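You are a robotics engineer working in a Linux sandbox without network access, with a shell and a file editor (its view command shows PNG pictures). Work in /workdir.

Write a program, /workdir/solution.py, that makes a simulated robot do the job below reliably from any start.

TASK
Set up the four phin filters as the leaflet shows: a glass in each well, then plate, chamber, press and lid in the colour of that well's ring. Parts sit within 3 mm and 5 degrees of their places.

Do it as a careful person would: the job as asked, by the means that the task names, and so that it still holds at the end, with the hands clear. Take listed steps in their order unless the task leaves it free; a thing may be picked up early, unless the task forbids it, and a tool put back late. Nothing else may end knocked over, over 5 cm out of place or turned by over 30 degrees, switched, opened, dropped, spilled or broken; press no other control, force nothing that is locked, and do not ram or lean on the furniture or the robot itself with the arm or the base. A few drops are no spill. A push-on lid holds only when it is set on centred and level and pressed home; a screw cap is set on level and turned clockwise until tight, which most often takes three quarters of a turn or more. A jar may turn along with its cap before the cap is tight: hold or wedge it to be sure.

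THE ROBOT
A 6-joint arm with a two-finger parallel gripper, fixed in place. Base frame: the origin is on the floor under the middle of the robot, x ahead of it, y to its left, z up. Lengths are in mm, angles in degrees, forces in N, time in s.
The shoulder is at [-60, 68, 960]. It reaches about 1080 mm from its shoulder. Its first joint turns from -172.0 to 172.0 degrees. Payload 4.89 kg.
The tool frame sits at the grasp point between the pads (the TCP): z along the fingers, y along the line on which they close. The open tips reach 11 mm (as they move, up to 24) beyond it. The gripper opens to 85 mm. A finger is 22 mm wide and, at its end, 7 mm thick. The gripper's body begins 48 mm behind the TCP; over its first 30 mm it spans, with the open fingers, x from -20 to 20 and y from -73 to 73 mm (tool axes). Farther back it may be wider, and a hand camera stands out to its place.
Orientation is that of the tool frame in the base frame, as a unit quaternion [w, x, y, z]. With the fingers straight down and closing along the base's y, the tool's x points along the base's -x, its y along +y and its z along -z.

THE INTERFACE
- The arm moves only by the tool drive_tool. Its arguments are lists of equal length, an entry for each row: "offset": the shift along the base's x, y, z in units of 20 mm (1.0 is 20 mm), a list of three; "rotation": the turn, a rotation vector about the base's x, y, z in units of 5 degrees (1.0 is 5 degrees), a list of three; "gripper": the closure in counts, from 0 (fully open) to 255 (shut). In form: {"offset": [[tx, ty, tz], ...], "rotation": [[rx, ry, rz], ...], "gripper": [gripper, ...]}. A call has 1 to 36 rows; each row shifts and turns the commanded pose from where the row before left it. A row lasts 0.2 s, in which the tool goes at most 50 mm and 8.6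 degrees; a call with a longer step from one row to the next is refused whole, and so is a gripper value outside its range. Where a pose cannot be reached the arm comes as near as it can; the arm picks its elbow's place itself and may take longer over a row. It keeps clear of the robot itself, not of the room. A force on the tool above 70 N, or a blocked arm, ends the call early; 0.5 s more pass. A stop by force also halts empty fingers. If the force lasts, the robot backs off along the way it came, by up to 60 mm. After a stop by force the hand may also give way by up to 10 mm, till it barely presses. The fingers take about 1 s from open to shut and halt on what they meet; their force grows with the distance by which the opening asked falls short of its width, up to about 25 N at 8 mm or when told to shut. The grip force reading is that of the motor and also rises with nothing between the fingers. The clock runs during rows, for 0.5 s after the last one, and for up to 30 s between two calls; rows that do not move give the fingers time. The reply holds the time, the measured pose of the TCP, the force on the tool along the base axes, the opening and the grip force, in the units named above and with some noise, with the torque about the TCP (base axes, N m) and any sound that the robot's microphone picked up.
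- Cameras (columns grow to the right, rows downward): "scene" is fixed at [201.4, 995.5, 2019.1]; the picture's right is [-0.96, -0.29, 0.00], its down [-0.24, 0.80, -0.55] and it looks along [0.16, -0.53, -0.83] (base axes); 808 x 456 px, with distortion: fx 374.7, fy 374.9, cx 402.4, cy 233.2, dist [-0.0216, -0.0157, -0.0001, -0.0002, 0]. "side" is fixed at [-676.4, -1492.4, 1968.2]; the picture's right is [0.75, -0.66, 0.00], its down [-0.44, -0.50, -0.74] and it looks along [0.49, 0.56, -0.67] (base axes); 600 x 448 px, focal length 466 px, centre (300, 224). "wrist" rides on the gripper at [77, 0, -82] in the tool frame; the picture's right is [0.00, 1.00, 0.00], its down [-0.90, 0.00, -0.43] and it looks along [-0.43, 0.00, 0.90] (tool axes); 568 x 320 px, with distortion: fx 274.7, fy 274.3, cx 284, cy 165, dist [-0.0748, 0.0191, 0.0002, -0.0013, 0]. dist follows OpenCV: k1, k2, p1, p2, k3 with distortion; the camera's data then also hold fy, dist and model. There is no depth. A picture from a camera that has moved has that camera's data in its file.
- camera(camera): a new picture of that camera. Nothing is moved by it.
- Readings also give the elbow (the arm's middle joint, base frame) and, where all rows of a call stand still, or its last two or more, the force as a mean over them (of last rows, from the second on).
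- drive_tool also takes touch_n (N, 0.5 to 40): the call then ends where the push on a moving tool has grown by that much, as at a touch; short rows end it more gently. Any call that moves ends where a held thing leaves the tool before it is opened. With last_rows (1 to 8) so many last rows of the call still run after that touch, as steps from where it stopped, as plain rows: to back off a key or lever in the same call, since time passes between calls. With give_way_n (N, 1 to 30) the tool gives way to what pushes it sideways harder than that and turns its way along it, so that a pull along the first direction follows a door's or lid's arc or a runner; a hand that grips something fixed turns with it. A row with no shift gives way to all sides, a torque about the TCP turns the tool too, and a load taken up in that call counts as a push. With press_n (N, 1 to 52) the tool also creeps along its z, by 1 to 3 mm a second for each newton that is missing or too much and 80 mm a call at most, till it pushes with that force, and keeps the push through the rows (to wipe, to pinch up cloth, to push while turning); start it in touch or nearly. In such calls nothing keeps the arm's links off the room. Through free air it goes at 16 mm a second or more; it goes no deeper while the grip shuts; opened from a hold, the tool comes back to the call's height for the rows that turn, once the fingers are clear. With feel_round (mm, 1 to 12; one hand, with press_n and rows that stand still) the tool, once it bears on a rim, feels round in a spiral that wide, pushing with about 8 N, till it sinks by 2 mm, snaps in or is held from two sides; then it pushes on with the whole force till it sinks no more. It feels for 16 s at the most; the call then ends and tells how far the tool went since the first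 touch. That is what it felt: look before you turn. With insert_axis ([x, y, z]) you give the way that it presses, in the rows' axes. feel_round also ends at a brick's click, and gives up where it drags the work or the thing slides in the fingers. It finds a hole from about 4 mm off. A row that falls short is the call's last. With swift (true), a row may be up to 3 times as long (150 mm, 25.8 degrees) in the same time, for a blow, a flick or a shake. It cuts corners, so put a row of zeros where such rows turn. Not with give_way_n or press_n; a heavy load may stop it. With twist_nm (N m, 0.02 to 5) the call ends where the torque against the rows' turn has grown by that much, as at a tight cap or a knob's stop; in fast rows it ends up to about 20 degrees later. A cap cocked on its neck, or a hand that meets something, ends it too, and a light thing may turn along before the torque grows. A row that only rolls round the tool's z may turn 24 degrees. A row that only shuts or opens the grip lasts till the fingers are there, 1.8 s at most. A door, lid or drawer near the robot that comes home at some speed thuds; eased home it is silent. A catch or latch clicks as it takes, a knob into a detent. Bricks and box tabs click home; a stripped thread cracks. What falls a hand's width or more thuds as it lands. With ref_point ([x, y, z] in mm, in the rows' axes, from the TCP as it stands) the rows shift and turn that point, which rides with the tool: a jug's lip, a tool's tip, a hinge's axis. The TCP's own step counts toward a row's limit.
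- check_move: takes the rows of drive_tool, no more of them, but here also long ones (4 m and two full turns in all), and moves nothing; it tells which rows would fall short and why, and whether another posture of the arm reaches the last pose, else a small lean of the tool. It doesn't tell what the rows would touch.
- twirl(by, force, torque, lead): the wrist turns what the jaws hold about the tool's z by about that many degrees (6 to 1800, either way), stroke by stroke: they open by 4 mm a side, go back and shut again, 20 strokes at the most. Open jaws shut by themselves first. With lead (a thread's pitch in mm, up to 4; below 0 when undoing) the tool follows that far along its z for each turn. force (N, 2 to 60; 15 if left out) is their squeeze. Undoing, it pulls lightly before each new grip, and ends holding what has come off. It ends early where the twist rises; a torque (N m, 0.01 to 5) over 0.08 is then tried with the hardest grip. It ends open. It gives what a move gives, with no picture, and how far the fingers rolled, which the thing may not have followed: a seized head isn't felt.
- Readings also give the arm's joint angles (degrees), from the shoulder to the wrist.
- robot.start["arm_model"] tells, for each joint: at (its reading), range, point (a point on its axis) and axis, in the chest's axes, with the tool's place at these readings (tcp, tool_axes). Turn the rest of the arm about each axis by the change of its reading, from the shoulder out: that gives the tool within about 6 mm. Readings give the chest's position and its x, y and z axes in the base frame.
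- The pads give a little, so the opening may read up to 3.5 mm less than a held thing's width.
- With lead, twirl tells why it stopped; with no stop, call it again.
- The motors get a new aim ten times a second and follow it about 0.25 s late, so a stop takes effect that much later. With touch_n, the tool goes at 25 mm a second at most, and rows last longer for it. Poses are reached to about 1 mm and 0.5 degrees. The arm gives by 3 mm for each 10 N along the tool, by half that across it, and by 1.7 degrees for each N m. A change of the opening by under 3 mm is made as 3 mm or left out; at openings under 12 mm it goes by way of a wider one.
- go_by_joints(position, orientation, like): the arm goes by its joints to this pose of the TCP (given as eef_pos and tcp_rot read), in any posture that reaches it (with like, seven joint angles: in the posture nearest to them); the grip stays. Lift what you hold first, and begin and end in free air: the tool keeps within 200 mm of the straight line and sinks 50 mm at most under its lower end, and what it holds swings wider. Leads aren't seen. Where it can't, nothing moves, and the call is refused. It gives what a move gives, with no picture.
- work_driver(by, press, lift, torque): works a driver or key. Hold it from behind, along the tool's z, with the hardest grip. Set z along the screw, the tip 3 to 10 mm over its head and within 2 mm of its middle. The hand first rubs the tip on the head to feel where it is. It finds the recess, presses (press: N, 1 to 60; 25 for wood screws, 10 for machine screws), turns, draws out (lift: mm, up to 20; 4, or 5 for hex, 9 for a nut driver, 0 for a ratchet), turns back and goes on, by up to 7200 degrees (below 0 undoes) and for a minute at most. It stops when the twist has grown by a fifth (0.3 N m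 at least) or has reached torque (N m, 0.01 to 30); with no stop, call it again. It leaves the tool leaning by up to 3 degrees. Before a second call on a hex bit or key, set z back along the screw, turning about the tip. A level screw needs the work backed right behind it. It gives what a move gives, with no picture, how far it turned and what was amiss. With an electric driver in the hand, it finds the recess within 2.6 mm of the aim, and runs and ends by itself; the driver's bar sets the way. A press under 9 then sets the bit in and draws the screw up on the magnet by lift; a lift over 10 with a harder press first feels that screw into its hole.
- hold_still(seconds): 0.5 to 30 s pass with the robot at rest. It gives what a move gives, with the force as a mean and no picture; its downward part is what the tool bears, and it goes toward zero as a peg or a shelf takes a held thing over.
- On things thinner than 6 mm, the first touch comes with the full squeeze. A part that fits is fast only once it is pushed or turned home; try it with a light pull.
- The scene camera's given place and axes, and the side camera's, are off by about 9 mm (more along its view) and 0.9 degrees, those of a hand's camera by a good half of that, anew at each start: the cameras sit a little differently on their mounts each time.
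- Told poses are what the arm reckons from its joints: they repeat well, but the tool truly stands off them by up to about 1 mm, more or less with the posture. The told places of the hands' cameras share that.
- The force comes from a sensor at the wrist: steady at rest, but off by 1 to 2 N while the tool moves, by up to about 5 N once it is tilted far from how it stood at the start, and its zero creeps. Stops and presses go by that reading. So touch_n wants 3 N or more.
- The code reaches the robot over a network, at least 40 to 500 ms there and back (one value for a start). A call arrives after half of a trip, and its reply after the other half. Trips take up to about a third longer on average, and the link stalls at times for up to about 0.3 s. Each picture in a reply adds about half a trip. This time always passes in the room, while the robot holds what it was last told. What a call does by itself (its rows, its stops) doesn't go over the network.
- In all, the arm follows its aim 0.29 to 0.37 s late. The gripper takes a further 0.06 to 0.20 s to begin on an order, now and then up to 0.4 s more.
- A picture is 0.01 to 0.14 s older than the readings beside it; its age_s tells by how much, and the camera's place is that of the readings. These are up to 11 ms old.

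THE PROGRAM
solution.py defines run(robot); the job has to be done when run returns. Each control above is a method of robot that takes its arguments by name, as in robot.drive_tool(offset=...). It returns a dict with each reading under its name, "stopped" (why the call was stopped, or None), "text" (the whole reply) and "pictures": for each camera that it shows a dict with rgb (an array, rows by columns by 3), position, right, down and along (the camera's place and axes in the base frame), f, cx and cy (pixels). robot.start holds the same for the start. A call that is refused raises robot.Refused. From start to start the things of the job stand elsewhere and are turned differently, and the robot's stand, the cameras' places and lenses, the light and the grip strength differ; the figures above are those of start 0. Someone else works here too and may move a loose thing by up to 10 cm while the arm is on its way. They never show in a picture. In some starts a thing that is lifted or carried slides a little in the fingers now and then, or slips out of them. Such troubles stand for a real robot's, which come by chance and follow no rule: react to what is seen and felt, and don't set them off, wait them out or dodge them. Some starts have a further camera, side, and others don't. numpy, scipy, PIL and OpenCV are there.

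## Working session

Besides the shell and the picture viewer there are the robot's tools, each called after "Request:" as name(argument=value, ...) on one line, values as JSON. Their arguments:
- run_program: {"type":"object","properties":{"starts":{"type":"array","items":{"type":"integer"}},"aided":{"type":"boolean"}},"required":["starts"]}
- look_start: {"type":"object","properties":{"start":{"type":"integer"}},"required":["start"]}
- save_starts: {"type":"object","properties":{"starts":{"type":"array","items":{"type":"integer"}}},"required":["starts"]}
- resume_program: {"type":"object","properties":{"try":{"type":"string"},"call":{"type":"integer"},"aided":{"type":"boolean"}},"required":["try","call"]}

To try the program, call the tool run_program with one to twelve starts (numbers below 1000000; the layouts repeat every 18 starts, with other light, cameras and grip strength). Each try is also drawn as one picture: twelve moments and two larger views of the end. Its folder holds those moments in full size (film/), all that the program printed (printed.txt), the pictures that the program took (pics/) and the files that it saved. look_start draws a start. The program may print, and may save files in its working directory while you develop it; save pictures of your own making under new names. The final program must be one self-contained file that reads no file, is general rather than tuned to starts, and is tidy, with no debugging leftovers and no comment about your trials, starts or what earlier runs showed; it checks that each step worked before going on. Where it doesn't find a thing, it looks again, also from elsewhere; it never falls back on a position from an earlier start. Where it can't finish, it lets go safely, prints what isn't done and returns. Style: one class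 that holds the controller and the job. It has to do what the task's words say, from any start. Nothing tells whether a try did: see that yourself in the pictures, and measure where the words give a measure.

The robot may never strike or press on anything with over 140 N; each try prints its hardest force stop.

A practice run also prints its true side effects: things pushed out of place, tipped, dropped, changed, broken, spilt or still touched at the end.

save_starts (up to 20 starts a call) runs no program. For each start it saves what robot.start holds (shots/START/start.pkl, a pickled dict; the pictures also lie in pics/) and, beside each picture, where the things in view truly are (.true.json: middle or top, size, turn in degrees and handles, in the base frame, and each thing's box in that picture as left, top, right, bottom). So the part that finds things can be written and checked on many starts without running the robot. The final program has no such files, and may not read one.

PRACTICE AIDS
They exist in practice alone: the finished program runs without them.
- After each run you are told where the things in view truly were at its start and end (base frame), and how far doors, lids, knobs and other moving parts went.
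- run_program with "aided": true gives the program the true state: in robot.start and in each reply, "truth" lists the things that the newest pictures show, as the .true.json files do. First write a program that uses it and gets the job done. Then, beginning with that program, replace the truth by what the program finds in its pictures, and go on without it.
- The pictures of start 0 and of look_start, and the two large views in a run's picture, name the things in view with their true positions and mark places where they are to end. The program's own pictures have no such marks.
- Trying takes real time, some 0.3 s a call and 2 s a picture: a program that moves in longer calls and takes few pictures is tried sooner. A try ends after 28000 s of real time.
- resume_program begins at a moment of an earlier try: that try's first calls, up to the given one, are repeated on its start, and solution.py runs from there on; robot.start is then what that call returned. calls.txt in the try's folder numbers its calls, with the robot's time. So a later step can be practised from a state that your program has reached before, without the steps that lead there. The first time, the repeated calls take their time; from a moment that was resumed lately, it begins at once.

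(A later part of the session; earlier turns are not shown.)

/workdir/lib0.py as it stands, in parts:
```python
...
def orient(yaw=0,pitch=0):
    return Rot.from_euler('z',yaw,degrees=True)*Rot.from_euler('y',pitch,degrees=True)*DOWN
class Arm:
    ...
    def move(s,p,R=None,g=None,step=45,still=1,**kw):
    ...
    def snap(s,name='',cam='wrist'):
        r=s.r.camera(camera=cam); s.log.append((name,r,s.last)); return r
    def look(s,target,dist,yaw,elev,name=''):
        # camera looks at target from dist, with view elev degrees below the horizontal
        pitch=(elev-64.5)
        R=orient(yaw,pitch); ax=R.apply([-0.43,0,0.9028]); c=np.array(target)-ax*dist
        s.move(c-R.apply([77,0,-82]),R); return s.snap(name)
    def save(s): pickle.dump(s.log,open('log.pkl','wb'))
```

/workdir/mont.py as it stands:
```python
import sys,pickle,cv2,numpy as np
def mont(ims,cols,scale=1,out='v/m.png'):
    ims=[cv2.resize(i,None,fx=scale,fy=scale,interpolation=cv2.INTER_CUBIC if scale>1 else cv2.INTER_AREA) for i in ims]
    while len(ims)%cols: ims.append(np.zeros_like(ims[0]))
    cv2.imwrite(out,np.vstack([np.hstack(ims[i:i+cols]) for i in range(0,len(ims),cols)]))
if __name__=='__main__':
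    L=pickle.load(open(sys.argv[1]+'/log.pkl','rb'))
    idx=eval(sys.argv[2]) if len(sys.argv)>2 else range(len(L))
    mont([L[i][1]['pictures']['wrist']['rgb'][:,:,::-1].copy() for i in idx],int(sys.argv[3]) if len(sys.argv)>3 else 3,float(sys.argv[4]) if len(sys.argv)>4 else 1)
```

Request:
run_program(starts=[0], aided=true)

```text
start 0: the program ran to its end; ended at 303 s after 239 calls; force stops 1, the hardest at 91 N; side effects: none; picture: runs/005_start0/film.png
truly, at the start (base frame, mm): phin carrier middle [516.0, 514.0, 743.0], turned 100.0 degrees; phin glass middle [618.0, 327.0, 772.0], turned -88.0 degrees; red phin plate middle [610.0, 844.0, 743.0], turned -90.0 degrees; red phin chamber middle [474.0, 224.0, 761.0], turned -88.0 degrees; red phin press middle [536.0, 695.0, 755.0], turned -90.0 degrees; red phin lid middle [389.0, 893.0, 746.0], turned -90.0 degrees; phin glass middle [622.0, 229.0, 772.0], turned -88.0 degrees; gold phin plate middle [609.0, 744.0, 743.0], turned -90.0 degrees; gold phin chamber middle [546.0, 275.0, 761.0], turned -88.0 degrees; gold phin press middle [537.0, 795.0, 755.0], turned -90.0 degrees; gold phin lid middle [402.0, 172.0, 746.0], turned -88.0 degrees; phin glass middle [625.0, 131.0, 772.0], turned -88.0 degrees; blue phin plate middle [463.0, 745.0, 743.0], turned -90.0 degrees; blue phin chamber middle [477.0, 126.0, 761.0], turned -88.0 degrees; blue phin press middle [389.0, 795.0, 755.0], turned -90.0 degrees; blue phin lid middle [398.0, 270.0, 746.0], turned -88.0 degrees
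truly, at the end (base frame, mm): phin carrier middle [516.0, 514.0, 743.0], turned 100.0 degrees; phin glass middle [577.0, 471.0, 780.0], turned -88.0 degrees; red phin plate middle [610.0, 844.0, 743.0], turned -90.0 degrees; red phin chamber middle [395.0, 272.0, 840.0], turned -88.0 degrees; red phin press middle [536.0, 695.0, 755.0], turned -90.0 degrees; red phin lid middle [389.0, 893.0, 746.0], turned -90.0 degrees; phin glass middle [395.0, 272.0, 795.0], turned -88.0 degrees; gold phin plate middle [609.0, 744.0, 743.0], turned -90.0 degrees; gold phin chamber middle [546.0, 275.0, 761.0], turned -88.0 degrees; gold phin press middle [537.0, 795.0, 755.0], turned -90.0 degrees; gold phin lid middle [402.0, 172.0, 746.0], turned -88.0 degrees; phin glass middle [456.0, 555.0, 780.0], turned -88.0 degrees; blue phin plate middle [577.0, 470.0, 819.0], turned -90.0 degrees; blue phin chamber middle [538.0, 695.0, 803.0], turned -88.0 degrees; blue phin press middle [575.0, 469.0, 840.0], turned -94.0 degrees; blue phin lid middle [398.0, 270.0, 746.0], turned -88.0 degrees
-0.1, 0.5, -0.3]
moment: [-0.07, 0.0, -0.01]
gripper_width: 0.0
finger_force: 20.5
joint angles: [39.1, 12.6, 0.0, 107.1, 131.4, 90.4, -175.3]
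elbow: [127.0, 64.0, 1374.9]
out of reach, approached as far as the arm can: row 1 (row 1: joint 6 at its end (1 is at the shoulder); short by 20.0 mm and 1.0 degrees)
joints allow a turn about the tool's z of: [350.0, 0.0]
chest position: [0.1, 0.2, 960.1]
chest axes: [[1.0, 0.0, 0.0], [0.0, 1.0, 0.0], [0.0, 0.0, 1.0]]
stops so far: 1, the hardest at 91 N
move [469.9 449.  933.6] -> [432.3, 466.9, 958.8] ang 0.58 F [-0.3, 0.6, -0.2] w 0.0 20.3 t 286.9 None []
time_s: 286.9
eef_pos: [432.3, 466.9, 958.8]
tcp_rot: [-0.035, 0.951, 0.29, 0.096]
force: [-0.3, 0.6, -0.2]
moment: [-0.09, 0.0, -0.01]
gripper_width: 0.0
finger_force: 20.3
joint angles: [38.6, 13.2, 0.0, 107.2, 132.1, 90.4, -175.3]
elbow: [131.0, 66.0, 1374.2]
out of reach, approached as far as the arm can: row 1 (row 1: joint 6 at its end (1 is at the shoulder); short by 20.0 mm and 1.0 degrees)
joints allow a turn about the tool's z of: [350.0, 0.0]
chest position: [0.1, 0.2, 960.1]
chest axes: [[1.0, 0.0, 0.0], [0.0, 1.0, 0.0], [0.0, 0.0, 1.0]]
stops so far: 1, the hardest at 91 N
touch [432.5, 466.9, 923.9] [0.2, 0.6, -0.5] 0.0 None 289.7
seat 884.2439847031732
move [432.3 466.9 923.8] -> [432.4, 466.8, 924.0] ang 0.11 F [0.1, 0.6, -0.3] w 20.1 0.1 t 291.8 None []
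move [432.3 466.9 983.8] -> [432.5, 466.9, 983.6] ang 0.11 F [0.2, 0.5, -0.7] w 20.1 0.1 t 293.2 None []
move [500. 500. 960.] -> [490.7, 498.4, 962.8] ang 1.18 F [0.1, 0.4, -0.6] w 20.1 0.1 t 294.5 None []
time_s: 294.5
eef_pos: [490.7, 498.4, 962.8]
tcp_rot: [-0.028, 0.954, 0.283, 0.096]
force: [0.1, 0.4, -0.6]
moment: [-0.06, 0.02, -0.02]
gripper_width: 20.1
finger_force: 0.1
joint angles: [37.8, 20.7, 0.0, 96.3, 128.5, 90.9, -175.3]
elbow: [174.1, 97.0, 1358.0]
out of reach, approached as far as the arm can: row 2 (row 2: joint 6 at its end (1 is at the shoulder); short by 11.0 mm and 1.0 degrees)
joints allow a turn about the tool's z of: [350.0, 0.0]
chest position: [0.1, 0.2, 960.1]
chest axes: [[1.0, 0.0, 0.0], [0.0, 1.0, 0.0], [0.0, 0.0, 1.0]]
stops so far: 1, the hardest at 91 N
move [450. 500. 960.] -> [450.1, 498.8, 960.4] ang 0.34 F [0.0, 0.4, -0.5] w 20.1 0.0 t 298.1 None []
move [450. 500. 960.] -> [450.1, 498.9, 960.3] ang 0.16 F [0.1, 0.6, -0.5] w 20.1 0.0 t 301.9 None []
move [ 486.  512. 1000.] -> [486.3, 511.1, 1000.4] ang 0.16 F [0.0, -0.2, -0.4] w 84.9 0.1 t 303.2 None []
```

```bash
cd /workdir; grep -E '^(=====|touch|seat|out of)|w [0-9.]+ (1[0-9]|2[0-9])\.' runs/005_start0/printed.txt | awk '!/^move/ || c++%7==0' | cut -c1-150
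```

```text
===== glass blue
touch [618.1, 325.8, 803.9] [-0.3, 0.0, -0.3] 74.4 None 9.5
move [618.3 325.3 803.8] -> [618.0, 325.9, 804.1] ang 0.0 F [-0.1, 0.0, 0.0] w 56.4 24.5 t 11.8 None []
touch [576.8, 469.9, 812.1] [0.7, 0.1, 0.2] 56.4 stopped in row 9: the force on the tool  22.2
seat 742.3000000000001
===== glass red
touch [622.0, 227.6, 803.7] [0.4, -0.1, 0.2] 74.4 None 33.9
move [622.3 227.3 843.8] -> [622.1, 227.9, 843.6] ang 0.16 F [-0.1, 0.4, -1.6] w 56.4 24.8 t 37.6 None []
touch [473.9, 451.8, 811.8] [-0.1, 0.5, 0.9] 56.4 stopped in row 9: the force on the tool  46.8
seat 742.0
===== glass gold
touch [624.7, 129.6, 804.3] [0.3, 0.3, 0.1] 74.4 None 59.0
move [625.3 129.3 894.8] -> [624.3, 129.7, 894.6] ang 0.11 F [0.3, 0.5, -0.7] w 56.4 24.2 t 64.2 None []
touch [455.9, 554.4, 812.4] [0.2, 0.3, 0.7] 56.4 stopped in row 9: the force on the tool  72.7
seat 742.6
===== plate blue
touch [462.7, 743.7, 764.6] [-0.2, 0.2, 0.3] 73.5 None 84.7
move [626.6 469.8 903.6] -> [626.3, 469.5, 903.3] ang 0.11 F [-0.2, 0.5, -0.3] w 56.1 25.1 t 92.5 None []
touch [576.0, 469.8, 841.0] [0.2, 0.4, 1.0] 56.1 stopped in row 9: the force on the tool  97.7
seat 810.4
===== plate red
out of reach, approached as far as the arm can: row 15 (row 15: joint 6 at its end (1 is at the shoulder); short by 6.0 mm and 8.0 degrees)
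out of reach, approached as far as the arm can: row 1 (row 1: joint 6 at its end (1 is at the shoulder); short by 22.0 mm and 3.0 degrees)
touch [495.9, 603.1, 890.5] [0.1, 0.3, 0.5] 73.2 None 113.1
out of reach, approached as far as the arm can: row 8 (row 8: joint 6 at its end (1 is at the shoulder); short by 43.0 mm and 1.0 degrees)
move [470.4 449.3 906.4] -> [462.6, 495.6, 905.4] ang 0.66 F [-0.5, 0.7, 0.1] w 0.0 18.8 t 122.8 None []
out of reach, approached as far as the arm can: row 1 (row 1: joint 6 at its end (1 is at the shoulder); short by 20.0 mm and 1.0 degrees)
out of reach, approached as far as the arm can: row 1 (row 1: joint 6 at its end (1 is at the shoulder); short by 19.0 mm and 1.0 degrees)
touch [463.3, 488.6, 863.7] [0.1, 0.6, 0.5] 0.0 None 126.5
seat 830.715674158823
===== chamber blue
touch [477.1, 124.7, 786.4] [-0.1, 0.1, 0.2] 69.3 None 148.8
move [576.6 469.8 897.7] -> [576.3, 470.5, 897.7] ang 0.34 F [0.1, 0.3, 0.0] w 51.6 24.5 t 159.7 None []
touch [576.5, 470.7, 871.5] [0.1, 0.4, 0.9] 51.6 stopped in row 9: the force on the tool  162.2
seat 818.8
===== chamber red
touch [473.5, 222.4, 786.8] [-0.5, 0.7, 0.0] 69.3 None 174.0
touch [473.8, 452.9, 862.5] [0.0, 0.5, 0.4] 51.6 None 187.1
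seat 810.0
===== press blue
touch [389.0, 794.7, 790.5] [-0.4, 0.6, 0.0] 30.3 None 199.2
move [389.3 793.3 790.3] -> [389.0, 794.6, 790.5] ang 0.34 F [-0.3, 0.5, 0.4] w 12.9 25.2 t 201.3 None []
touch [577.1, 471.2, 878.5] [0.1, 0.3, 0.6] 12.9 stopped in row 16: the force on the tool 213.7
seat 822.2
===== press red
touch [536.4, 695.6, 835.8] [0.3, 0.5, 1.0] 30.0 stopped in row 3: the force on the tool  223.8
move [536.3 693.3 875.8] -> [536.4, 695.4, 876.1] ang 0.34 F [-0.6, 0.0, -0.3] w 12.9 24.4 t 227.5 None []
touch [474.7, 453.8, 867.9] [0.0, 0.3, -0.4] 12.9 None 238.0
seat 812.0
===== lid blue
touch [405.5, 273.1, 872.3] [1.3, 1.0, 1.1] 31.2 stopped in row 1: the force on the tool  247.6
move [398.3 268.3 968.8] -> [397.0, 268.0, 969.5] ang 0.36 F [-0.3, 0.6, -0.8] w 12.9 24.7 t 253.0 None []
touch [575.9, 469.1, 897.2] [0.3, 0.1, -0.3] 12.9 None 260.9
seat 859.0
===== lid red
out of reach, approached as far as the arm can: row 15 (row 15: joint 6 at its end (1 is at the shoulder); short by 5.0 mm and 8.0 degrees)
out of reach, approached as far as the arm can: row 1 (row 1: joint 6 at its end (1 is at the shoulder); short by 20.0 mm and 3.0 degrees)
touch [477.4, 596.5, 891.6] [0.0, -0.1, -0.1] 30.9 None 276.4
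move [429.8 420.9 970.6] -> [418.9, 471.5, 961.8] ang 0.9 F [0.1, 0.7, -0.2] w 0.0 20.6 t 284.8 None []
out of reach, approached as far as the arm can: row 9 (row 9: joint 6 at its end (1 is at the shoulder); short by 10.0 mm and 0.0 degrees)
out of reach, approached as far as the arm can: row 1 (row 1: joint 6 at its end (1 is at the shoulder); short by 20.0 mm and 1.0 degrees)
out of reach, approached as far as the arm can: row 1 (row 1: joint 6 at its end (1 is at the shoulder); short by 20.0 mm and 1.0 degrees)
touch [432.5, 466.9, 923.9] [0.2, 0.6, -0.5] 0.0 None 289.7
seat 884.2439847031732
out of reach, approached as far as the arm can: row 2 (row 2: joint 6 at its end (1 is at the shoulder); short by 11.0 mm and 1.0 degrees)
```

```bash
cd /workdir; awk '/===== press blue/,/===== lid blue/' runs/005_start0/printed.txt | cut -c1-140; python3 - <<'E'
import pickle
from mont import mont
L=pickle.load(open('runs/005_start0/log.pkl','rb'))
names=[l[0] for l in L]
sel=[i for i,n in enumerate(names) if n.split()[0] in('pre','hover','left') and n.endswith('blue') and 'lid' not in n]
print(sel,[names[i] for i in sel])
mont([L[i][1]['pictures']['wrist']['rgb'][...,::-1].copy() for i in sel],3)
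E
```

```text
===== press blue
move [474.  451.9 940. ] -> [473.5, 453.0, 939.7] ang 0.34 F [-0.2, 0.8, -0.3] w 30.3 0.0 t 191.9 None []
move [389.3 793.3 940. ] -> [388.6, 794.4, 940.2] ang 0.32 F [-0.1, 0.2, -0.3] w 30.3 0.0 t 194.4 None []
move [389.3 793.3 850.3] -> [389.3, 794.4, 850.3] ang 0.26 F [0.1, 0.0, 0.4] w 30.3 0.1 t 195.8 None []
touch [389.0, 794.7, 790.5] [-0.4, 0.6, 0.0] 30.3 None 199.2
move [389.3 793.3 790.3] -> [389.0, 794.6, 790.5] ang 0.34 F [-0.3, 0.5, 0.4] w 12.9 25.2 t 201.3 None []
move [389.3 793.3 830.3] -> [389.0, 794.6, 830.3] ang 0.28 F [-0.2, 0.0, -0.7] w 12.9 24.7 t 202.6 None []
move [389.3 793.3 940.3] -> [389.1, 795.2, 940.7] ang 0.28 F [0.1, 0.2, -0.3] w 12.9 24.8 t 204.3 None []
move [626.6 469.8 940.3] -> [626.8, 470.5, 940.2] ang 0.34 F [-0.4, 0.3, -0.5] w 12.9 24.7 t 207.1 None []
move [576.6 469.8 940.3] -> [577.0, 471.4, 940.4] ang 0.34 F [0.4, -0.2, -0.2] w 12.9 25.1 t 208.7 None []
move [576.6 469.8 930.3] -> [577.2, 471.3, 930.2] ang 0.34 F [-0.1, 0.3, -0.2] w 12.9 25.1 t 209.8 None []
touch [577.1, 471.2, 878.5] [0.1, 0.3, 0.6] 12.9 stopped in row 16: the force on the tool 213.7
seat 822.2
move [576.6 469.8 878.5] -> [577.0, 471.2, 878.5] ang 0.28 F [-0.3, 0.2, 0.3] w 17.7 0.0 t 215.7 None []
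move [576.6 469.8 938.5] -> [576.4, 471.2, 938.4] ang 0.34 F [-0.1, -0.1, -1.0] w 18.0 0.0 t 217.1 None []
===== press red
move [576.6 469.8 940. ] -> [576.6, 471.2, 940.0] ang 0.28 F [0.1, 0.1, -1.4] w 29.7 0.0 t 218.4 None []
move [536.3 693.3 940. ] -> [536.2, 695.5, 939.9] ang 0.34 F [-0.3, 0.2, -0.6] w 29.7 0.1 t 220.6 None []
move [536.3 693.3 850.3] -> [536.2, 695.4, 849.6] ang 0.28 F [0.0, 0.6, -1.0] w 29.7 0.1 t 221.9 None []
touch [536.4, 695.6, 835.8] [0.3, 0.5, 1.0] 30.0 stopped in row 3: the force on the tool  223.8
move [536.3 693.3 835.8] -> [536.3, 695.6, 835.8] ang 0.34 F [-0.2, 0.1, 0.0] w 12.9 25.0 t 226.1 None []
move [536.3 693.3 875.8] -> [536.4, 695.4, 876.1] ang 0.34 F [-0.6, 0.0, -0.3] w 12.9 24.4 t 227.5 None []
move [536.3 693.3 940.3] -> [536.5, 695.3, 939.6] ang 0.34 F [-0.1, 0.6, -0.7] w 12.9 24.9 t 229.0 None []
move [524.  451.9 940.3] -> [524.1, 454.3, 940.0] ang 0.34 F [0.3, 0.5, -0.7] w 12.9 24.4 t 231.2 None []
move [474.  451.9 940.3] -> [474.6, 454.2, 940.6] ang 0.23 F [0.4, 0.7, -0.2] w 12.9 24.8 t 232.7 None []
move [474.  451.9 930.3] -> [474.5, 453.7, 929.8] ang 0.23 F [0.1, -0.1, -0.1] w 12.9 25.2 t 233.9 None []
touch [474.7, 453.8, 867.9] [0.0, 0.3, -0.4] 12.9 None 238.0
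seat 812.0
move [474.  451.9 868.3] -> [474.7, 453.8, 867.9] ang 0.23 F [0.1, 0.1, -0.2] w 17.7 0.0 t 240.2 None []
move [474.  451.9 928.3] -> [474.4, 453.4, 926.9] ang 0.23 F [0.5, 0.4, -1.9] w 17.7 0.1 t 241.5 None []
===== lid blue
[0, 4, 7, 24, 28, 31, 40, 44, 47, 56, 60, 63] ['pre glass blue', 'hover glass blue', 'left glass blue', 'pre plate blue', 'hover plate blue', 'left plate blue', 'pre chamber blue', 'hover chamber blue', 'left chamber blue', 'pre press blue', 'hover press blue', 'left press blue']
```

View /workdir/v/m.png

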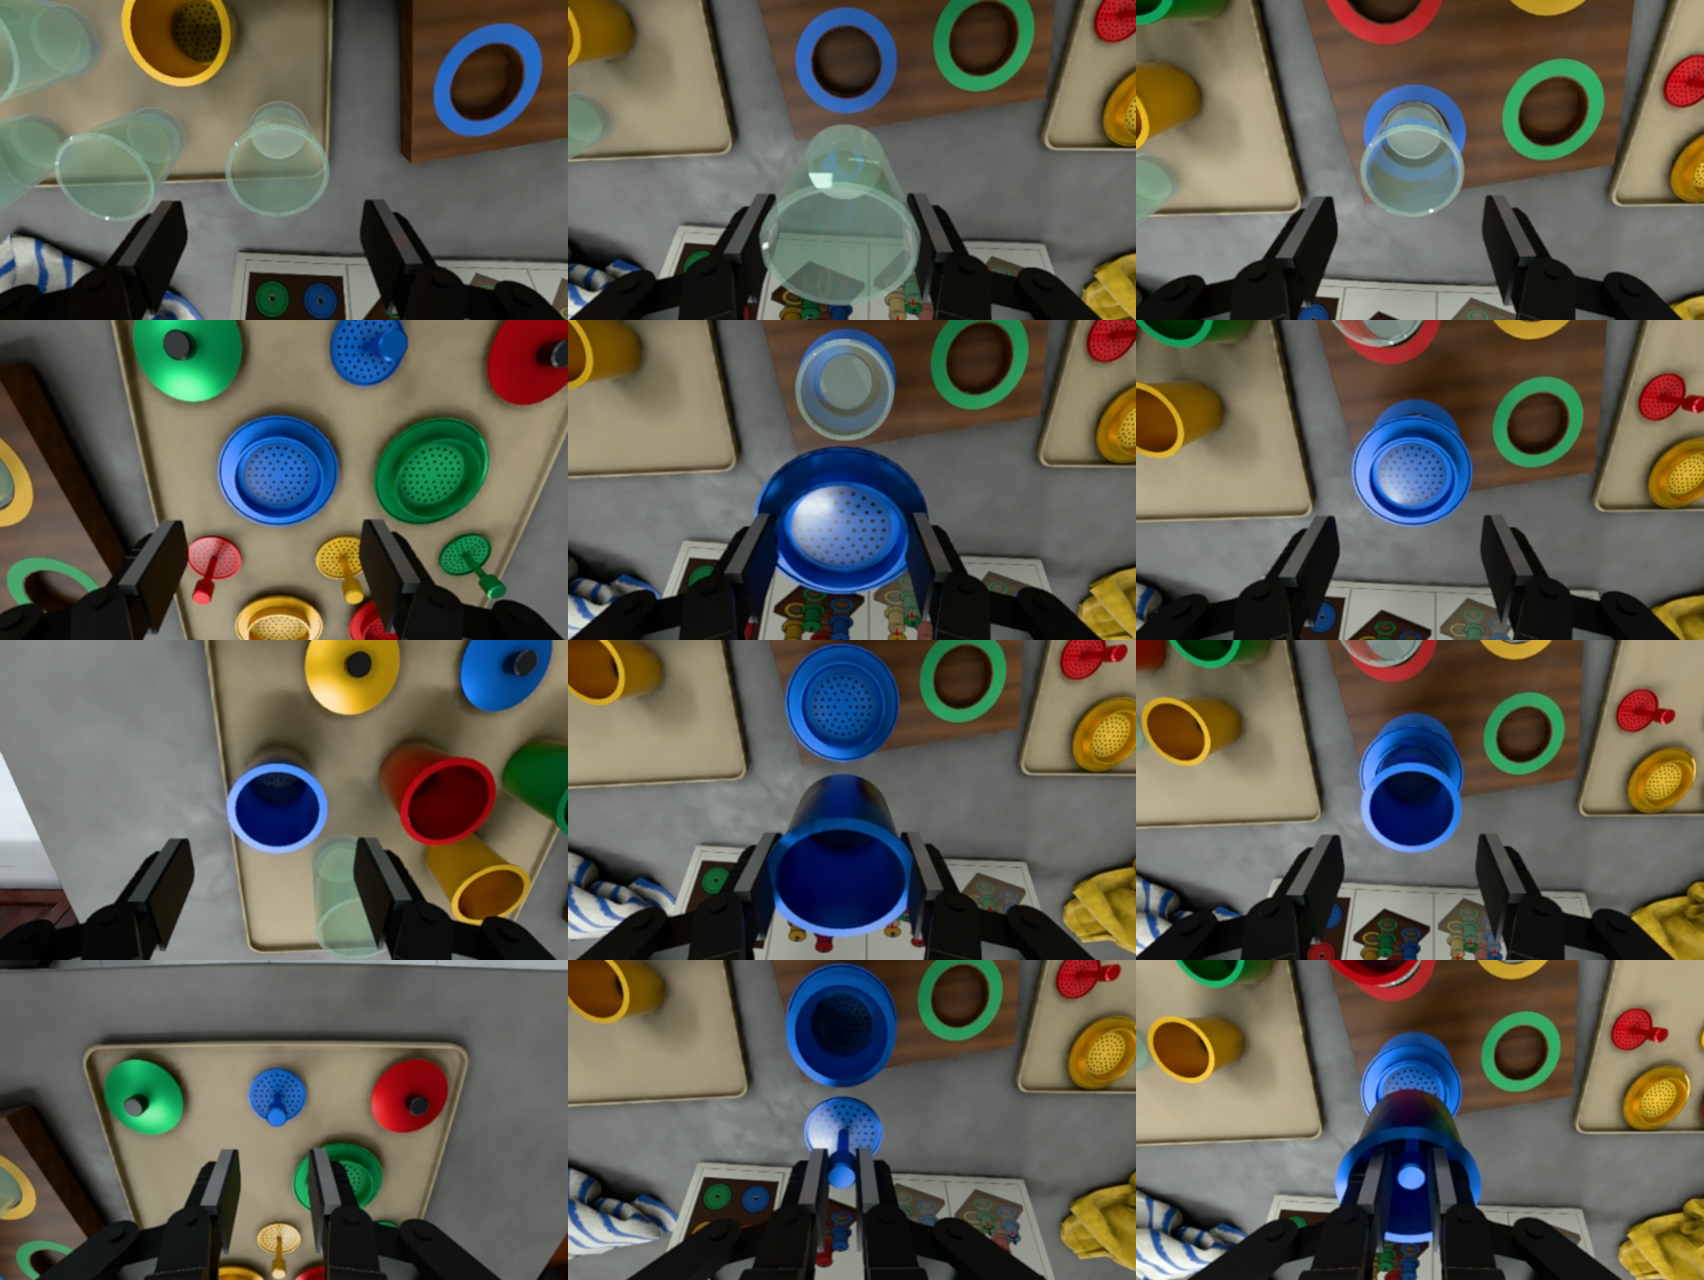

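```bash
cd /workdir; cat lib0.py > solution.py; cat >> solution.py <<'E'
def run(robot):
    import builtins
    pr=builtins.print; builtins.print=lambda *a,**k: None
    a=Arm(robot)
    a.move([a.p[0],a.p[1],1040])
    a.move([480,380,1040],orient(15,10)); r=a.snap('find')
    T=r['truth']; C=np.array([t for t in T if 'carrier' in t['name']][0]['centre'])+[0,0,13]
    for yaw,el,d in [(0,90,230),(-50,64.5,240),(40,50,230),(100,64.5,240),(170,85,240)]:
        a.look(C,d,yaw,el,'cal')
    a.move([C[0]-30,C[1],950],orient(90))
    a.move([C[0]-30,C[1],950],orient(0))
    a.move([500,C[1]-300,990],orient(0,15)); a.snap('survey')
    for t in [t for t in T if t['name'] in('phin glass','gold phin chamber','gold phin lid')][1:]:
        c=t['centre']; a.move([c[0],c[1],900],orient(0)); a.move([c[0]+10,c[1],t['foot_top_z'][1]+50]); a.snap('pre '+t['name']);a.move([c[0],c[1],900])
    a.move([500,600,950],orient(0))
    a.move([470,C[1]+200,970],orient(0,0)); a.snap('survey')
    for t in [t for t in T if t['name'] in('blue phin plate','red phin press')]:
        c=t['centre']; a.move([c[0],c[1],t['foot_top_z'][1]+70]); a.snap('pre '+t['name'])
    a.move([500,600,900],orient(-60))
    a.move([520,700,900],orient(-115,25)); a.snap('survey')
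    for t in [t for t in T if t['name'] in('red phin plate',)]:
        c=t['centre']; a.move([c[0]-30,c[1]-40,830]); a.snap('pre '+t['name'])
    a.save()
    builtins.print=pr
E
```

```text
(no output)
```

Request:
run_program(starts=[19,22,24,26,27,30,31,33,35], aided=true)

```text
start 19: the program ran to its end; ended at 59 s after 45 calls; force stops 0; side effects: none; picture: runs/006_start19/film.png
truly, at the start (base frame, mm): phin carrier middle [588.0, 418.0, 743.0], turned -84.0 degrees; phin glass middle [612.0, 222.0, 772.0], turned -92.0 degrees; red phin plate middle [613.0, 750.0, 743.0], turned -90.0 degrees; red phin chamber middle [460.0, 130.0, 761.0], turned -92.0 degrees; red phin press middle [540.0, 600.0, 755.0], turned -90.0 degrees; red phin lid middle [392.0, 798.0, 746.0], turned -90.0 degrees; phin glass middle [608.0, 124.0, 772.0], turned -92.0 degrees; gold phin plate middle [613.0, 650.0, 743.0], turned -90.0 degrees; gold phin chamber middle [536.0, 176.0, 761.0], turned -92.0 degrees; gold phin press middle [540.0, 700.0, 755.0], turned -90.0 degrees; gold phin lid middle [384.0, 84.0, 746.0], turned -92.0 degrees; phin glass middle [604.0, 26.0, 772.0], turned -92.0 degrees; blue phin plate middle [467.0, 650.0, 743.0], turned -90.0 degrees; blue phin chamber middle [456.0, 32.0, 761.0], turned -92.0 degrees; blue phin press middle [392.0, 700.0, 755.0], turned -90.0 degrees; blue phin lid middle [388.0, 182.0, 746.0], turned -92.0 degrees
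truly, at the end (base frame, mm): phin carrier middle [588.0, 418.0, 743.0], turned -84.0 degrees; phin glass middle [612.0, 222.0, 772.0], turned -92.0 degrees; red phin plate middle [613.0, 750.0, 743.0], turned -90.0 degrees; red phin chamber middle [460.0, 130.0, 761.0], turned -92.0 degrees; red phin press middle [540.0, 600.0, 755.0], turned -90.0 degrees; red phin lid middle [392.0, 798.0, 746.0], turned -90.0 degrees; phin glass middle [608.0, 124.0, 772.0], turned -92.0 degrees; gold phin plate middle [613.0, 650.0, 743.0], turned -90.0 degrees; gold phin chamber middle [536.0, 176.0, 761.0], turned -92.0 degrees; gold phin press middle [540.0, 700.0, 755.0], turned -90.0 degrees; gold phin lid middle [384.0, 84.0, 746.0], turned -92.0 degrees; phin glass middle [604.0, 26.0, 772.0], turned -92.0 degrees; blue phin plate middle [467.0, 650.0, 743.0], turned -90.0 degrees; blue phin chamber middle [456.0, 32.0, 761.0], turned -92.0 degrees; blue phin press middle [392.0, 700.0, 755.0], turned -90.0 degrees; blue phin lid middle [388.0, 182.0, 746.0], turned -92.0 degrees

start 22: the program ran to its end; ended at 74 s after 45 calls; force stops 0; side effects: none; picture: runs/006_start22/film.png
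truly, at the start (base frame, mm): phin carrier middle [583.0, 429.0, 743.0], turned -87.0 degrees; phin glass middle [671.0, 227.0, 772.0], turned -91.0 degrees; red phin plate middle [658.0, 745.0, 743.0], turned -95.0 degrees; red phin chamber middle [520.0, 133.0, 761.0], turned -91.0 degrees; red phin press middle [573.0, 601.0, 755.0], turned -95.0 degrees; red phin lid middle [441.0, 810.0, 746.0], turned -95.0 degrees; phin glass middle [668.0, 129.0, 772.0], turned -91.0 degrees; gold phin plate middle [650.0, 646.0, 743.0], turned -95.0 degrees; gold phin chamber middle [596.0, 180.0, 761.0], turned -91.0 degrees; gold phin press middle [581.0, 701.0, 755.0], turned -95.0 degrees; gold phin lid middle [445.0, 86.0, 746.0], turned -91.0 degrees; phin glass middle [666.0, 31.0, 772.0], turned -91.0 degrees; blue phin plate middle [504.0, 657.0, 743.0], turned -95.0 degrees; blue phin chamber middle [518.0, 35.0, 761.0], turned -91.0 degrees; blue phin press middle [433.0, 713.0, 755.0], turned -95.0 degrees; blue phin lid middle [448.0, 184.0, 746.0], turned -91.0 degrees
truly, at the end (base frame, mm): phin carrier middle [583.0, 429.0, 743.0], turned -87.0 degrees; phin glass middle [671.0, 227.0, 772.0], turned -91.0 degrees; red phin plate middle [658.0, 745.0, 743.0], turned -95.0 degrees; red phin chamber middle [520.0, 133.0, 761.0], turned -91.0 degrees; red phin press middle [573.0, 601.0, 755.0], turned -95.0 degrees; red phin lid middle [441.0, 810.0, 746.0], turned -95.0 degrees; phin glass middle [668.0, 129.0, 772.0], turned -91.0 degrees; gold phin plate middle [650.0, 646.0, 743.0], turned -95.0 degrees; gold phin chamber middle [596.0, 180.0, 761.0], turned -91.0 degrees; gold phin press middle [581.0, 701.0, 755.0], turned -95.0 degrees;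 gold phin lid middle [445.0, 86.0, 746.0], turned -91.0 degrees; phin glass middle [666.0, 31.0, 772.0], turned -91.0 degrees; blue phin plate middle [504.0, 657.0, 743.0], turned -95.0 degrees; blue phin chamber middle [518.0, 35.0, 761.0], turned -91.0 degrees; blue phin press middle [433.0, 713.0, 755.0], turned -95.0 degrees; blue phin lid middle [448.0, 184.0, 746.0], turned -91.0 degrees

start 24: the program ran to its end; ended at 58 s after 45 calls; force stops 0; side effects: none; picture: runs/006_start24/film.png
truly, at the start (base frame, mm): phin carrier middle [623.0, 410.0, 743.0], turned 97.0 degrees; phin glass middle [657.0, 222.0, 772.0], turned -90.0 degrees; red phin plate middle [663.0, 750.0, 743.0], turned -90.0 degrees; red phin chamber middle [510.0, 124.0, 761.0], turned -90.0 degrees; red phin press middle [590.0, 600.0, 755.0], turned -90.0 degrees; red phin lid middle [442.0, 798.0, 746.0], turned -90.0 degrees; phin glass middle [658.0, 124.0, 772.0], turned -90.0 degrees; gold phin plate middle [663.0, 650.0, 743.0], turned -90.0 degrees; gold phin chamber middle [583.0, 173.0, 761.0], turned -90.0 degrees; gold phin press middle [589.0, 728.0, 755.0], turned 89.0 degrees; gold phin lid middle [436.0, 75.0, 746.0], turned -90.0 degrees; phin glass middle [658.0, 26.0, 772.0], turned -90.0 degrees; blue phin plate middle [517.0, 650.0, 743.0], turned -90.0 degrees; blue phin chamber middle [510.0, 26.0, 761.0], turned -90.0 degrees; blue phin press middle [442.0, 700.0, 755.0], turned -90.0 degrees; blue phin lid middle [435.0, 173.0, 746.0], turned -90.0 degrees
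truly, at the end (base frame, mm): phin carrier middle [623.0, 410.0, 743.0], turned 97.0 degrees; phin glass middle [657.0, 222.0, 772.0], turned -90.0 degrees; red phin plate middle [663.0, 750.0, 743.0], turned -90.0 degrees; red phin chamber middle [510.0, 124.0, 761.0], turned -90.0 degrees; red phin press middle [590.0, 600.0, 755.0], turned -90.0 degrees; red phin lid middle [442.0, 798.0, 746.0], turned -90.0 degrees; phin glass middle [658.0, 124.0, 772.0], turned -90.0 degrees; gold phin plate middle [663.0, 650.0, 743.0], turned -90.0 degrees; gold phin chamber middle [583.0, 173.0, 761.0], turned -90.0 degrees; gold phin press middle [589.0, 728.0, 755.0], turned 89.0 degrees; gold phin lid middle [436.0, 75.0, 746.0], turned -90.0 degrees; phin glass middle [652.0, 56.0, 772.0], turned -89.0 degrees; blue phin plate middle [517.0, 650.0, 743.0], turned -90.0 degrees; blue phin chamber middle [510.0, 26.0, 761.0], turned -90.0 degrees; blue phin press middle [442.0, 700.0, 755.0], turned -90.0 degrees; blue phin lid middle [435.0, 173.0, 746.0], turned -90.0 degrees

start 26: the program ran to its end; ended at 64 s after 45 calls; force stops 0; side effects: none; picture: runs/006_start26/film.png
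truly, at the start (base frame, mm): phin carrier middle [540.0, 510.0, 743.0], turned 7.0 degrees; phin glass middle [617.0, 328.0, 772.0], turned -90.0 degrees; red phin plate middle [618.0, 833.0, 743.0], turned -95.0 degrees; red phin chamber middle [469.0, 230.0, 761.0], turned -90.0 degrees; red phin press middle [533.0, 689.0, 755.0], turned -95.0 degrees; red phin lid middle [401.0, 898.0, 746.0], turned -95.0 degrees; phin glass middle [617.0, 230.0, 772.0], turned -90.0 degrees; gold phin plate middle [610.0, 733.0, 743.0], turned -95.0 degrees; gold phin chamber middle [543.0, 279.0, 761.0], turned -90.0 degrees; gold phin press middle [541.0, 789.0, 755.0], turned -95.0 degrees; gold phin lid middle [395.0, 181.0, 746.0], turned -90.0 degrees; phin glass middle [617.0, 132.0, 772.0], turned -90.0 degrees; blue phin plate middle [465.0, 744.0, 743.0], turned -95.0 degrees; blue phin chamber middle [469.0, 132.0, 761.0], turned -90.0 degrees; blue phin press middle [394.0, 800.0, 755.0], turned -95.0 degrees; blue phin lid middle [395.0, 279.0, 746.0], turned -90.0 degrees
truly, at the end (base frame, mm): phin carrier middle [540.0, 510.0, 743.0], turned 7.0 degrees; phin glass middle [617.0, 328.0, 772.0], turned -90.0 degrees; red phin plate middle [618.0, 833.0, 743.0], turned -95.0 degrees; red phin chamber middle [469.0, 230.0, 761.0], turned -90.0 degrees; red phin press middle [533.0, 689.0, 755.0], turned -95.0 degrees; red phin lid middle [401.0, 898.0, 746.0], turned -95.0 degrees; phin glass middle [617.0, 230.0, 772.0], turned -90.0 degrees; gold phin plate middle [610.0, 733.0, 743.0], turned -95.0 degrees; gold phin chamber middle [543.0, 279.0, 761.0], turned -90.0 degrees; gold phin press middle [541.0, 789.0, 755.0], turned -95.0 degrees; gold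 phin lid middle [395.0, 181.0, 746.0], turned -90.0 degrees; phin glass middle [617.0, 132.0, 772.0], turned -90.0 degrees; blue phin plate middle [465.0, 744.0, 743.0], turned -95.0 degrees; blue phin chamber middle [469.0, 132.0, 761.0], turned -90.0 degrees; blue phin press middle [394.0, 800.0, 755.0], turned -95.0 degrees; blue phin lid middle [395.0, 279.0, 746.0], turned -90.0 degrees

start 27: the program ran to its end; ended at 61 s after 45 calls; force stops 0; side effects: none; picture: runs/006_start27/film.png
truly, at the start (base frame, mm): phin carrier middle [577.0, 461.0, 743.0], turned 174.0 degrees; phin glass middle [656.0, 283.0, 772.0], turned -90.0 degrees; red phin plate middle [661.0, 788.0, 743.0], turned -96.0 degrees; red phin chamber middle [508.0, 186.0, 761.0], turned -90.0 degrees; red phin press middle [572.0, 647.0, 755.0], turned -96.0 degrees; red phin lid middle [446.0, 860.0, 746.0], turned -96.0 degrees; phin glass middle [656.0, 185.0, 772.0], turned -90.0 degrees; gold phin plate middle [650.0, 689.0, 743.0], turned -96.0 degrees; gold phin chamber middle [582.0, 234.0, 761.0], turned -90.0 degrees; gold phin press middle [583.0, 746.0, 755.0], turned -96.0 degrees; gold phin lid middle [434.0, 137.0, 746.0], turned -90.0 degrees; phin glass middle [656.0, 87.0, 772.0], turned -90.0 degrees; blue phin plate middle [505.0, 704.0, 743.0], turned -96.0 degrees; blue phin chamber middle [508.0, 88.0, 761.0], turned -90.0 degrees; blue phin press middle [436.0, 762.0, 755.0], turned -96.0 degrees; blue phin lid middle [434.0, 235.0, 746.0], turned -90.0 degrees
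truly, at the end (base frame, mm): phin carrier middle [577.0, 461.0, 743.0], turned 174.0 degrees; phin glass middle [656.0, 283.0, 772.0], turned -90.0 degrees; red phin plate middle [661.0, 788.0, 743.0], turned -96.0 degrees; red phin chamber middle [508.0, 186.0, 761.0], turned -90.0 degrees; red phin press middle [572.0, 647.0, 755.0], turned -96.0 degrees; red phin lid middle [446.0, 860.0, 746.0], turned -96.0 degrees; phin glass middle [656.0, 185.0, 772.0], turned -90.0 degrees; gold phin plate middle [650.0, 689.0, 743.0], turned -96.0 degrees; gold phin chamber middle [582.0, 234.0, 761.0], turned -90.0 degrees; gold phin press middle [583.0, 746.0, 755.0], turned -96.0 degrees; gold phin lid middle [434.0, 137.0, 746.0], turned -90.0 degrees; phin glass middle [656.0, 87.0, 772.0], turned -90.0 degrees; blue phin plate middle [505.0, 704.0, 743.0], turned -96.0 degrees; blue phin chamber middle [508.0, 88.0, 761.0], turned -90.0 degrees; blue phin press middle [436.0, 762.0, 755.0], turned -96.0 degrees; blue phin lid middle [434.0, 235.0, 746.0], turned -90.0 degrees

start 30: the program ran to its end; ended at 71 s after 45 calls; force stops 0; side effects: none; picture: runs/006_start30/film.png
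truly, at the start (base frame, mm): phin carrier middle [603.0, 419.0, 743.0], turned -7.0 degrees; phin glass middle [719.0, 235.0, 772.0], turned -92.0 degrees; red phin plate middle [711.0, 752.0, 743.0], turned -88.0 degrees; red phin chamber middle [567.0, 143.0, 761.0], turned -92.0 degrees; red phin press middle [642.0, 600.0, 755.0], turned -88.0 degrees; red phin lid middle [488.0, 793.0, 746.0], turned -88.0 degrees; phin glass middle [715.0, 137.0, 772.0], turned -92.0 degrees; gold phin plate middle [714.0, 652.0, 743.0], turned -88.0 degrees; gold phin chamber middle [643.0, 189.0, 761.0], turned -92.0 degrees; gold phin press middle [639.0, 700.0, 755.0], turned -88.0 degrees; gold phin lid middle [492.0, 96.0, 746.0], turned -92.0 degrees; phin glass middle [712.0, 39.0, 772.0], turned -92.0 degrees; blue phin plate middle [568.0, 648.0, 743.0], turned -88.0 degrees; blue phin chamber middle [564.0, 45.0, 761.0], turned -92.0 degrees; blue phin press middle [491.0, 695.0, 755.0], turned -88.0 degrees; blue phin lid middle [495.0, 194.0, 746.0], turned -92.0 degrees
truly, at the end (base frame, mm): phin carrier middle [603.0, 419.0, 743.0], turned -7.0 degrees; phin glass middle [719.0, 235.0, 772.0], turned -92.0 degrees; red phin plate middle [711.0, 752.0, 743.0], turned -88.0 degrees; red phin chamber middle [567.0, 143.0, 761.0], turned -92.0 degrees; red phin press middle [642.0, 600.0, 755.0], turned -88.0 degrees; red phin lid middle [488.0, 793.0, 746.0], turned -88.0 degrees; phin glass middle [715.0, 137.0, 772.0], turned -92.0 degrees; gold phin plate middle [714.0, 652.0, 743.0], turned -88.0 degrees; gold phin chamber middle [643.0, 189.0, 761.0], turned -92.0 degrees; gold phin press middle [639.0, 700.0, 755.0], turned -88.0 degrees; gold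 phin lid middle [492.0, 96.0, 746.0], turned -92.0 degrees; phin glass middle [712.0, 39.0, 772.0], turned -92.0 degrees; blue phin plate middle [568.0, 648.0, 743.0], turned -88.0 degrees; blue phin chamber middle [564.0, 45.0, 761.0], turned -92.0 degrees; blue phin press middle [491.0, 695.0, 755.0], turned -88.0 degrees; blue phin lid middle [495.0, 194.0, 746.0], turned -92.0 degrees

start 31: the program ran to its end; ended at 62 s after 45 calls; force stops 0; side effects: none; picture: runs/006_start31/film.png
truly, at the start (base frame, mm): phin carrier middle [686.0, 366.0, 743.0], turned -172.0 degrees; phin glass middle [767.0, 178.0, 772.0], turned -90.0 degrees; red phin plate middle [758.0, 692.0, 743.0], turned -90.0 degrees; red phin chamber middle [619.0, 54.0, 761.0], turned 179.0 degrees; red phin press middle [685.0, 542.0, 755.0], turned -90.0 degrees; red phin lid middle [537.0, 740.0, 746.0], turned -90.0 degrees; phin glass middle [767.0, 80.0, 772.0], turned -90.0 degrees; gold phin plate middle [758.0, 592.0, 743.0], turned -90.0 degrees; gold phin chamber middle [693.0, 129.0, 761.0], turned -90.0 degrees; gold phin press middle [685.0, 642.0, 755.0], turned -90.0 degrees; gold phin lid middle [545.0, 31.0, 746.0], turned -90.0 degrees; phin glass middle [767.0, -18.0, 772.0], turned -90.0 degrees; blue phin plate middle [612.0, 592.0, 743.0], turned -90.0 degrees; blue phin chamber middle [619.0, -18.0, 761.0], turned -90.0 degrees; blue phin press middle [537.0, 642.0, 755.0], turned -90.0 degrees; blue phin lid middle [545.0, 129.0, 746.0], turned -90.0 degrees
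truly, at the end (base frame, mm): phin carrier middle [686.0, 366.0, 743.0], turned -172.0 degrees; phin glass middle [767.0, 178.0, 772.0], turned -90.0 degrees; red phin plate middle [758.0, 692.0, 743.0], turned -90.0 degrees; red phin chamber middle [619.0, 54.0, 761.0], turned 179.0 degrees; red phin press middle [685.0, 542.0, 755.0], turned -90.0 degrees; red phin lid middle [537.0, 740.0, 746.0], turned -90.0 degrees; phin glass middle [767.0, 80.0, 772.0], turned -90.0 degrees; gold phin plate middle [758.0, 592.0, 743.0], turned -90.0 degrees; gold phin chamber middle [693.0, 129.0, 761.0], turned -90.0 degrees; gold phin press middle [685.0, 642.0, 755.0], turned -90.0 degrees; gold phin lid middle [545.0, 31.0, 746.0], turned -90.0 degrees; phin glass middle [763.0, 12.0, 772.0], turned -90.0 degrees; blue phin plate middle [612.0, 592.0, 743.0], turned -90.0 degrees; blue phin chamber middle [619.0, -18.0, 761.0], turned -90.0 degrees; blue phin press middle [537.0, 642.0, 755.0], turned -90.0 degrees; blue phin lid middle [545.0, 129.0, 746.0], turned -90.0 degrees

start 33: the program ran to its end; ended at 69 s after 45 calls; force stops 0; side effects: none; picture: runs/006_start33/film.png
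truly, at the start (base frame, mm): phin carrier middle [618.0, 476.0, 743.0], turned -85.0 degrees; phin glass middle [657.0, 290.0, 772.0], turned -87.0 degrees; red phin plate middle [663.0, 800.0, 743.0], turned -90.0 degrees; red phin chamber middle [515.0, 185.0, 761.0], turned -87.0 degrees; red phin press middle [590.0, 650.0, 755.0], turned -90.0 degrees; red phin lid middle [442.0, 848.0, 746.0], turned -90.0 degrees; phin glass middle [663.0, 192.0, 772.0], turned -87.0 degrees; gold phin plate middle [663.0, 700.0, 743.0], turned -90.0 degrees; gold phin chamber middle [586.0, 237.0, 761.0], turned -87.0 degrees; gold phin press middle [590.0, 750.0, 755.0], turned -90.0 degrees; gold phin lid middle [443.0, 132.0, 746.0], turned -87.0 degrees; phin glass middle [668.0, 94.0, 772.0], turned -87.0 degrees; blue phin plate middle [517.0, 700.0, 743.0], turned -90.0 degrees; blue phin chamber middle [520.0, 87.0, 761.0], turned -87.0 degrees; blue phin press middle [442.0, 750.0, 755.0], turned -90.0 degrees; blue phin lid middle [438.0, 230.0, 746.0], turned -87.0 degrees
truly, at the end (base frame, mm): phin carrier middle [618.0, 476.0, 743.0], turned -85.0 degrees; phin glass middle [657.0, 290.0, 772.0], turned -87.0 degrees; red phin plate middle [663.0, 800.0, 743.0], turned -90.0 degrees; red phin chamber middle [515.0, 185.0, 761.0], turned -87.0 degrees; red phin press middle [590.0, 650.0, 755.0], turned -90.0 degrees; red phin lid middle [442.0, 848.0, 746.0], turned -90.0 degrees; phin glass middle [663.0, 192.0, 772.0], turned -87.0 degrees; gold phin plate middle [663.0, 700.0, 743.0], turned -90.0 degrees; gold phin chamber middle [586.0, 237.0, 761.0], turned -87.0 degrees; gold phin press middle [590.0, 750.0, 755.0], turned -90.0 degrees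; gold phin lid middle [443.0, 132.0, 746.0], turned -87.0 degrees; phin glass middle [668.0, 94.0, 772.0], turned -87.0 degrees; blue phin plate middle [517.0, 700.0, 743.0], turned -90.0 degrees; blue phin chamber middle [520.0, 87.0, 761.0], turned -87.0 degrees; blue phin press middle [442.0, 750.0, 755.0], turned -90.0 degrees; blue phin lid middle [438.0, 230.0, 746.0], turned -87.0 degrees

start 35: the program ran to its end; ended at 61 s after 45 calls; force stops 0; side effects: none; picture: runs/006_start35/film.png
truly, at the start (base frame, mm): phin carrier middle [689.0, 434.0, 743.0], turned -92.0 degrees; phin glass middle [692.0, 237.0, 772.0], turned -87.0 degrees; red phin plate middle [711.0, 749.0, 743.0], turned -90.0 degrees; red phin chamber middle [549.0, 132.0, 761.0], turned -87.0 degrees; red phin press middle [637.0, 600.0, 755.0], turned -90.0 degrees; red phin lid middle [490.0, 799.0, 746.0], turned -90.0 degrees; phin glass middle [696.0, 139.0, 772.0], turned -87.0 degrees; gold phin plate middle [710.0, 649.0, 743.0], turned -90.0 degrees; gold phin chamber middle [620.0, 185.0, 761.0], turned -87.0 degrees; gold phin press middle [638.0, 700.0, 755.0], turned -90.0 degrees; gold phin lid middle [477.0, 80.0, 746.0], turned -87.0 degrees; phin glass middle [701.0, 41.0, 772.0], turned -87.0 degrees; blue phin plate middle [564.0, 650.0, 743.0], turned -90.0 degrees; blue phin chamber middle [553.0, 34.0, 761.0], turned -87.0 degrees; blue phin press middle [490.0, 701.0, 755.0], turned -90.0 degrees; blue phin lid middle [472.0, 178.0, 746.0], turned -87.0 degrees
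truly, at the end (base frame, mm): phin carrier middle [689.0, 434.0, 743.0], turned -92.0 degrees; phin glass middle [692.0, 237.0, 772.0], turned -87.0 degrees; red phin plate middle [711.0, 749.0, 743.0], turned -90.0 degrees; red phin chamber middle [549.0, 132.0, 761.0], turned -87.0 degrees; red phin press middle [637.0, 600.0, 755.0], turned -90.0 degrees; red phin lid middle [490.0, 799.0, 746.0], turned -90.0 degrees; phin glass middle [696.0, 139.0, 772.0], turned -87.0 degrees; gold phin plate middle [710.0, 649.0, 743.0], turned -90.0 degrees; gold phin chamber middle [620.0, 185.0, 761.0], turned -87.0 degrees; gold phin press middle [638.0, 700.0, 755.0], turned -90.0 degrees; gold phin lid middle [477.0, 80.0, 746.0], turned -87.0 degrees; phin glass middle [701.0, 41.0, 772.0], turned -87.0 degrees; blue phin plate middle [564.0, 650.0, 743.0], turned -90.0 degrees; blue phin chamber middle [553.0, 34.0, 761.0], turned -87.0 degrees; blue phin press middle [490.0, 701.0, 755.0], turned -90.0 degrees; blue phin lid middle [472.0, 178.0, 746.0], turned -87.0 degrees
```

```bash
cd /workdir; python3 - <<'E'
import pickle,glob
from mont import mont
ims=[]
for d in sorted(glob.glob('runs/006_*')):
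    L=pickle.load(open(d+'/log.pkl','rb'))
    ims+=[L[i][1]['pictures']['wrist']['rgb'][...,::-1].copy() for i in (0,6,8,14)]
print([(i,l[0]) for i,l in enumerate(L)])
mont(ims,4,0.8)
E
```

```text
[(0, 'find'), (1, 'cal'), (2, 'cal'), (3, 'cal'), (4, 'cal'), (5, 'cal'), (6, 'survey'), (7, 'pre phin glass'), (8, 'pre gold phin chamber'), (9, 'pre gold phin lid'), (10, 'pre phin glass'), (11, 'survey'), (12, 'pre red phin press'), (13, 'pre blue phin plate'), (14, 'survey'), (15, 'pre red phin plate')]
```

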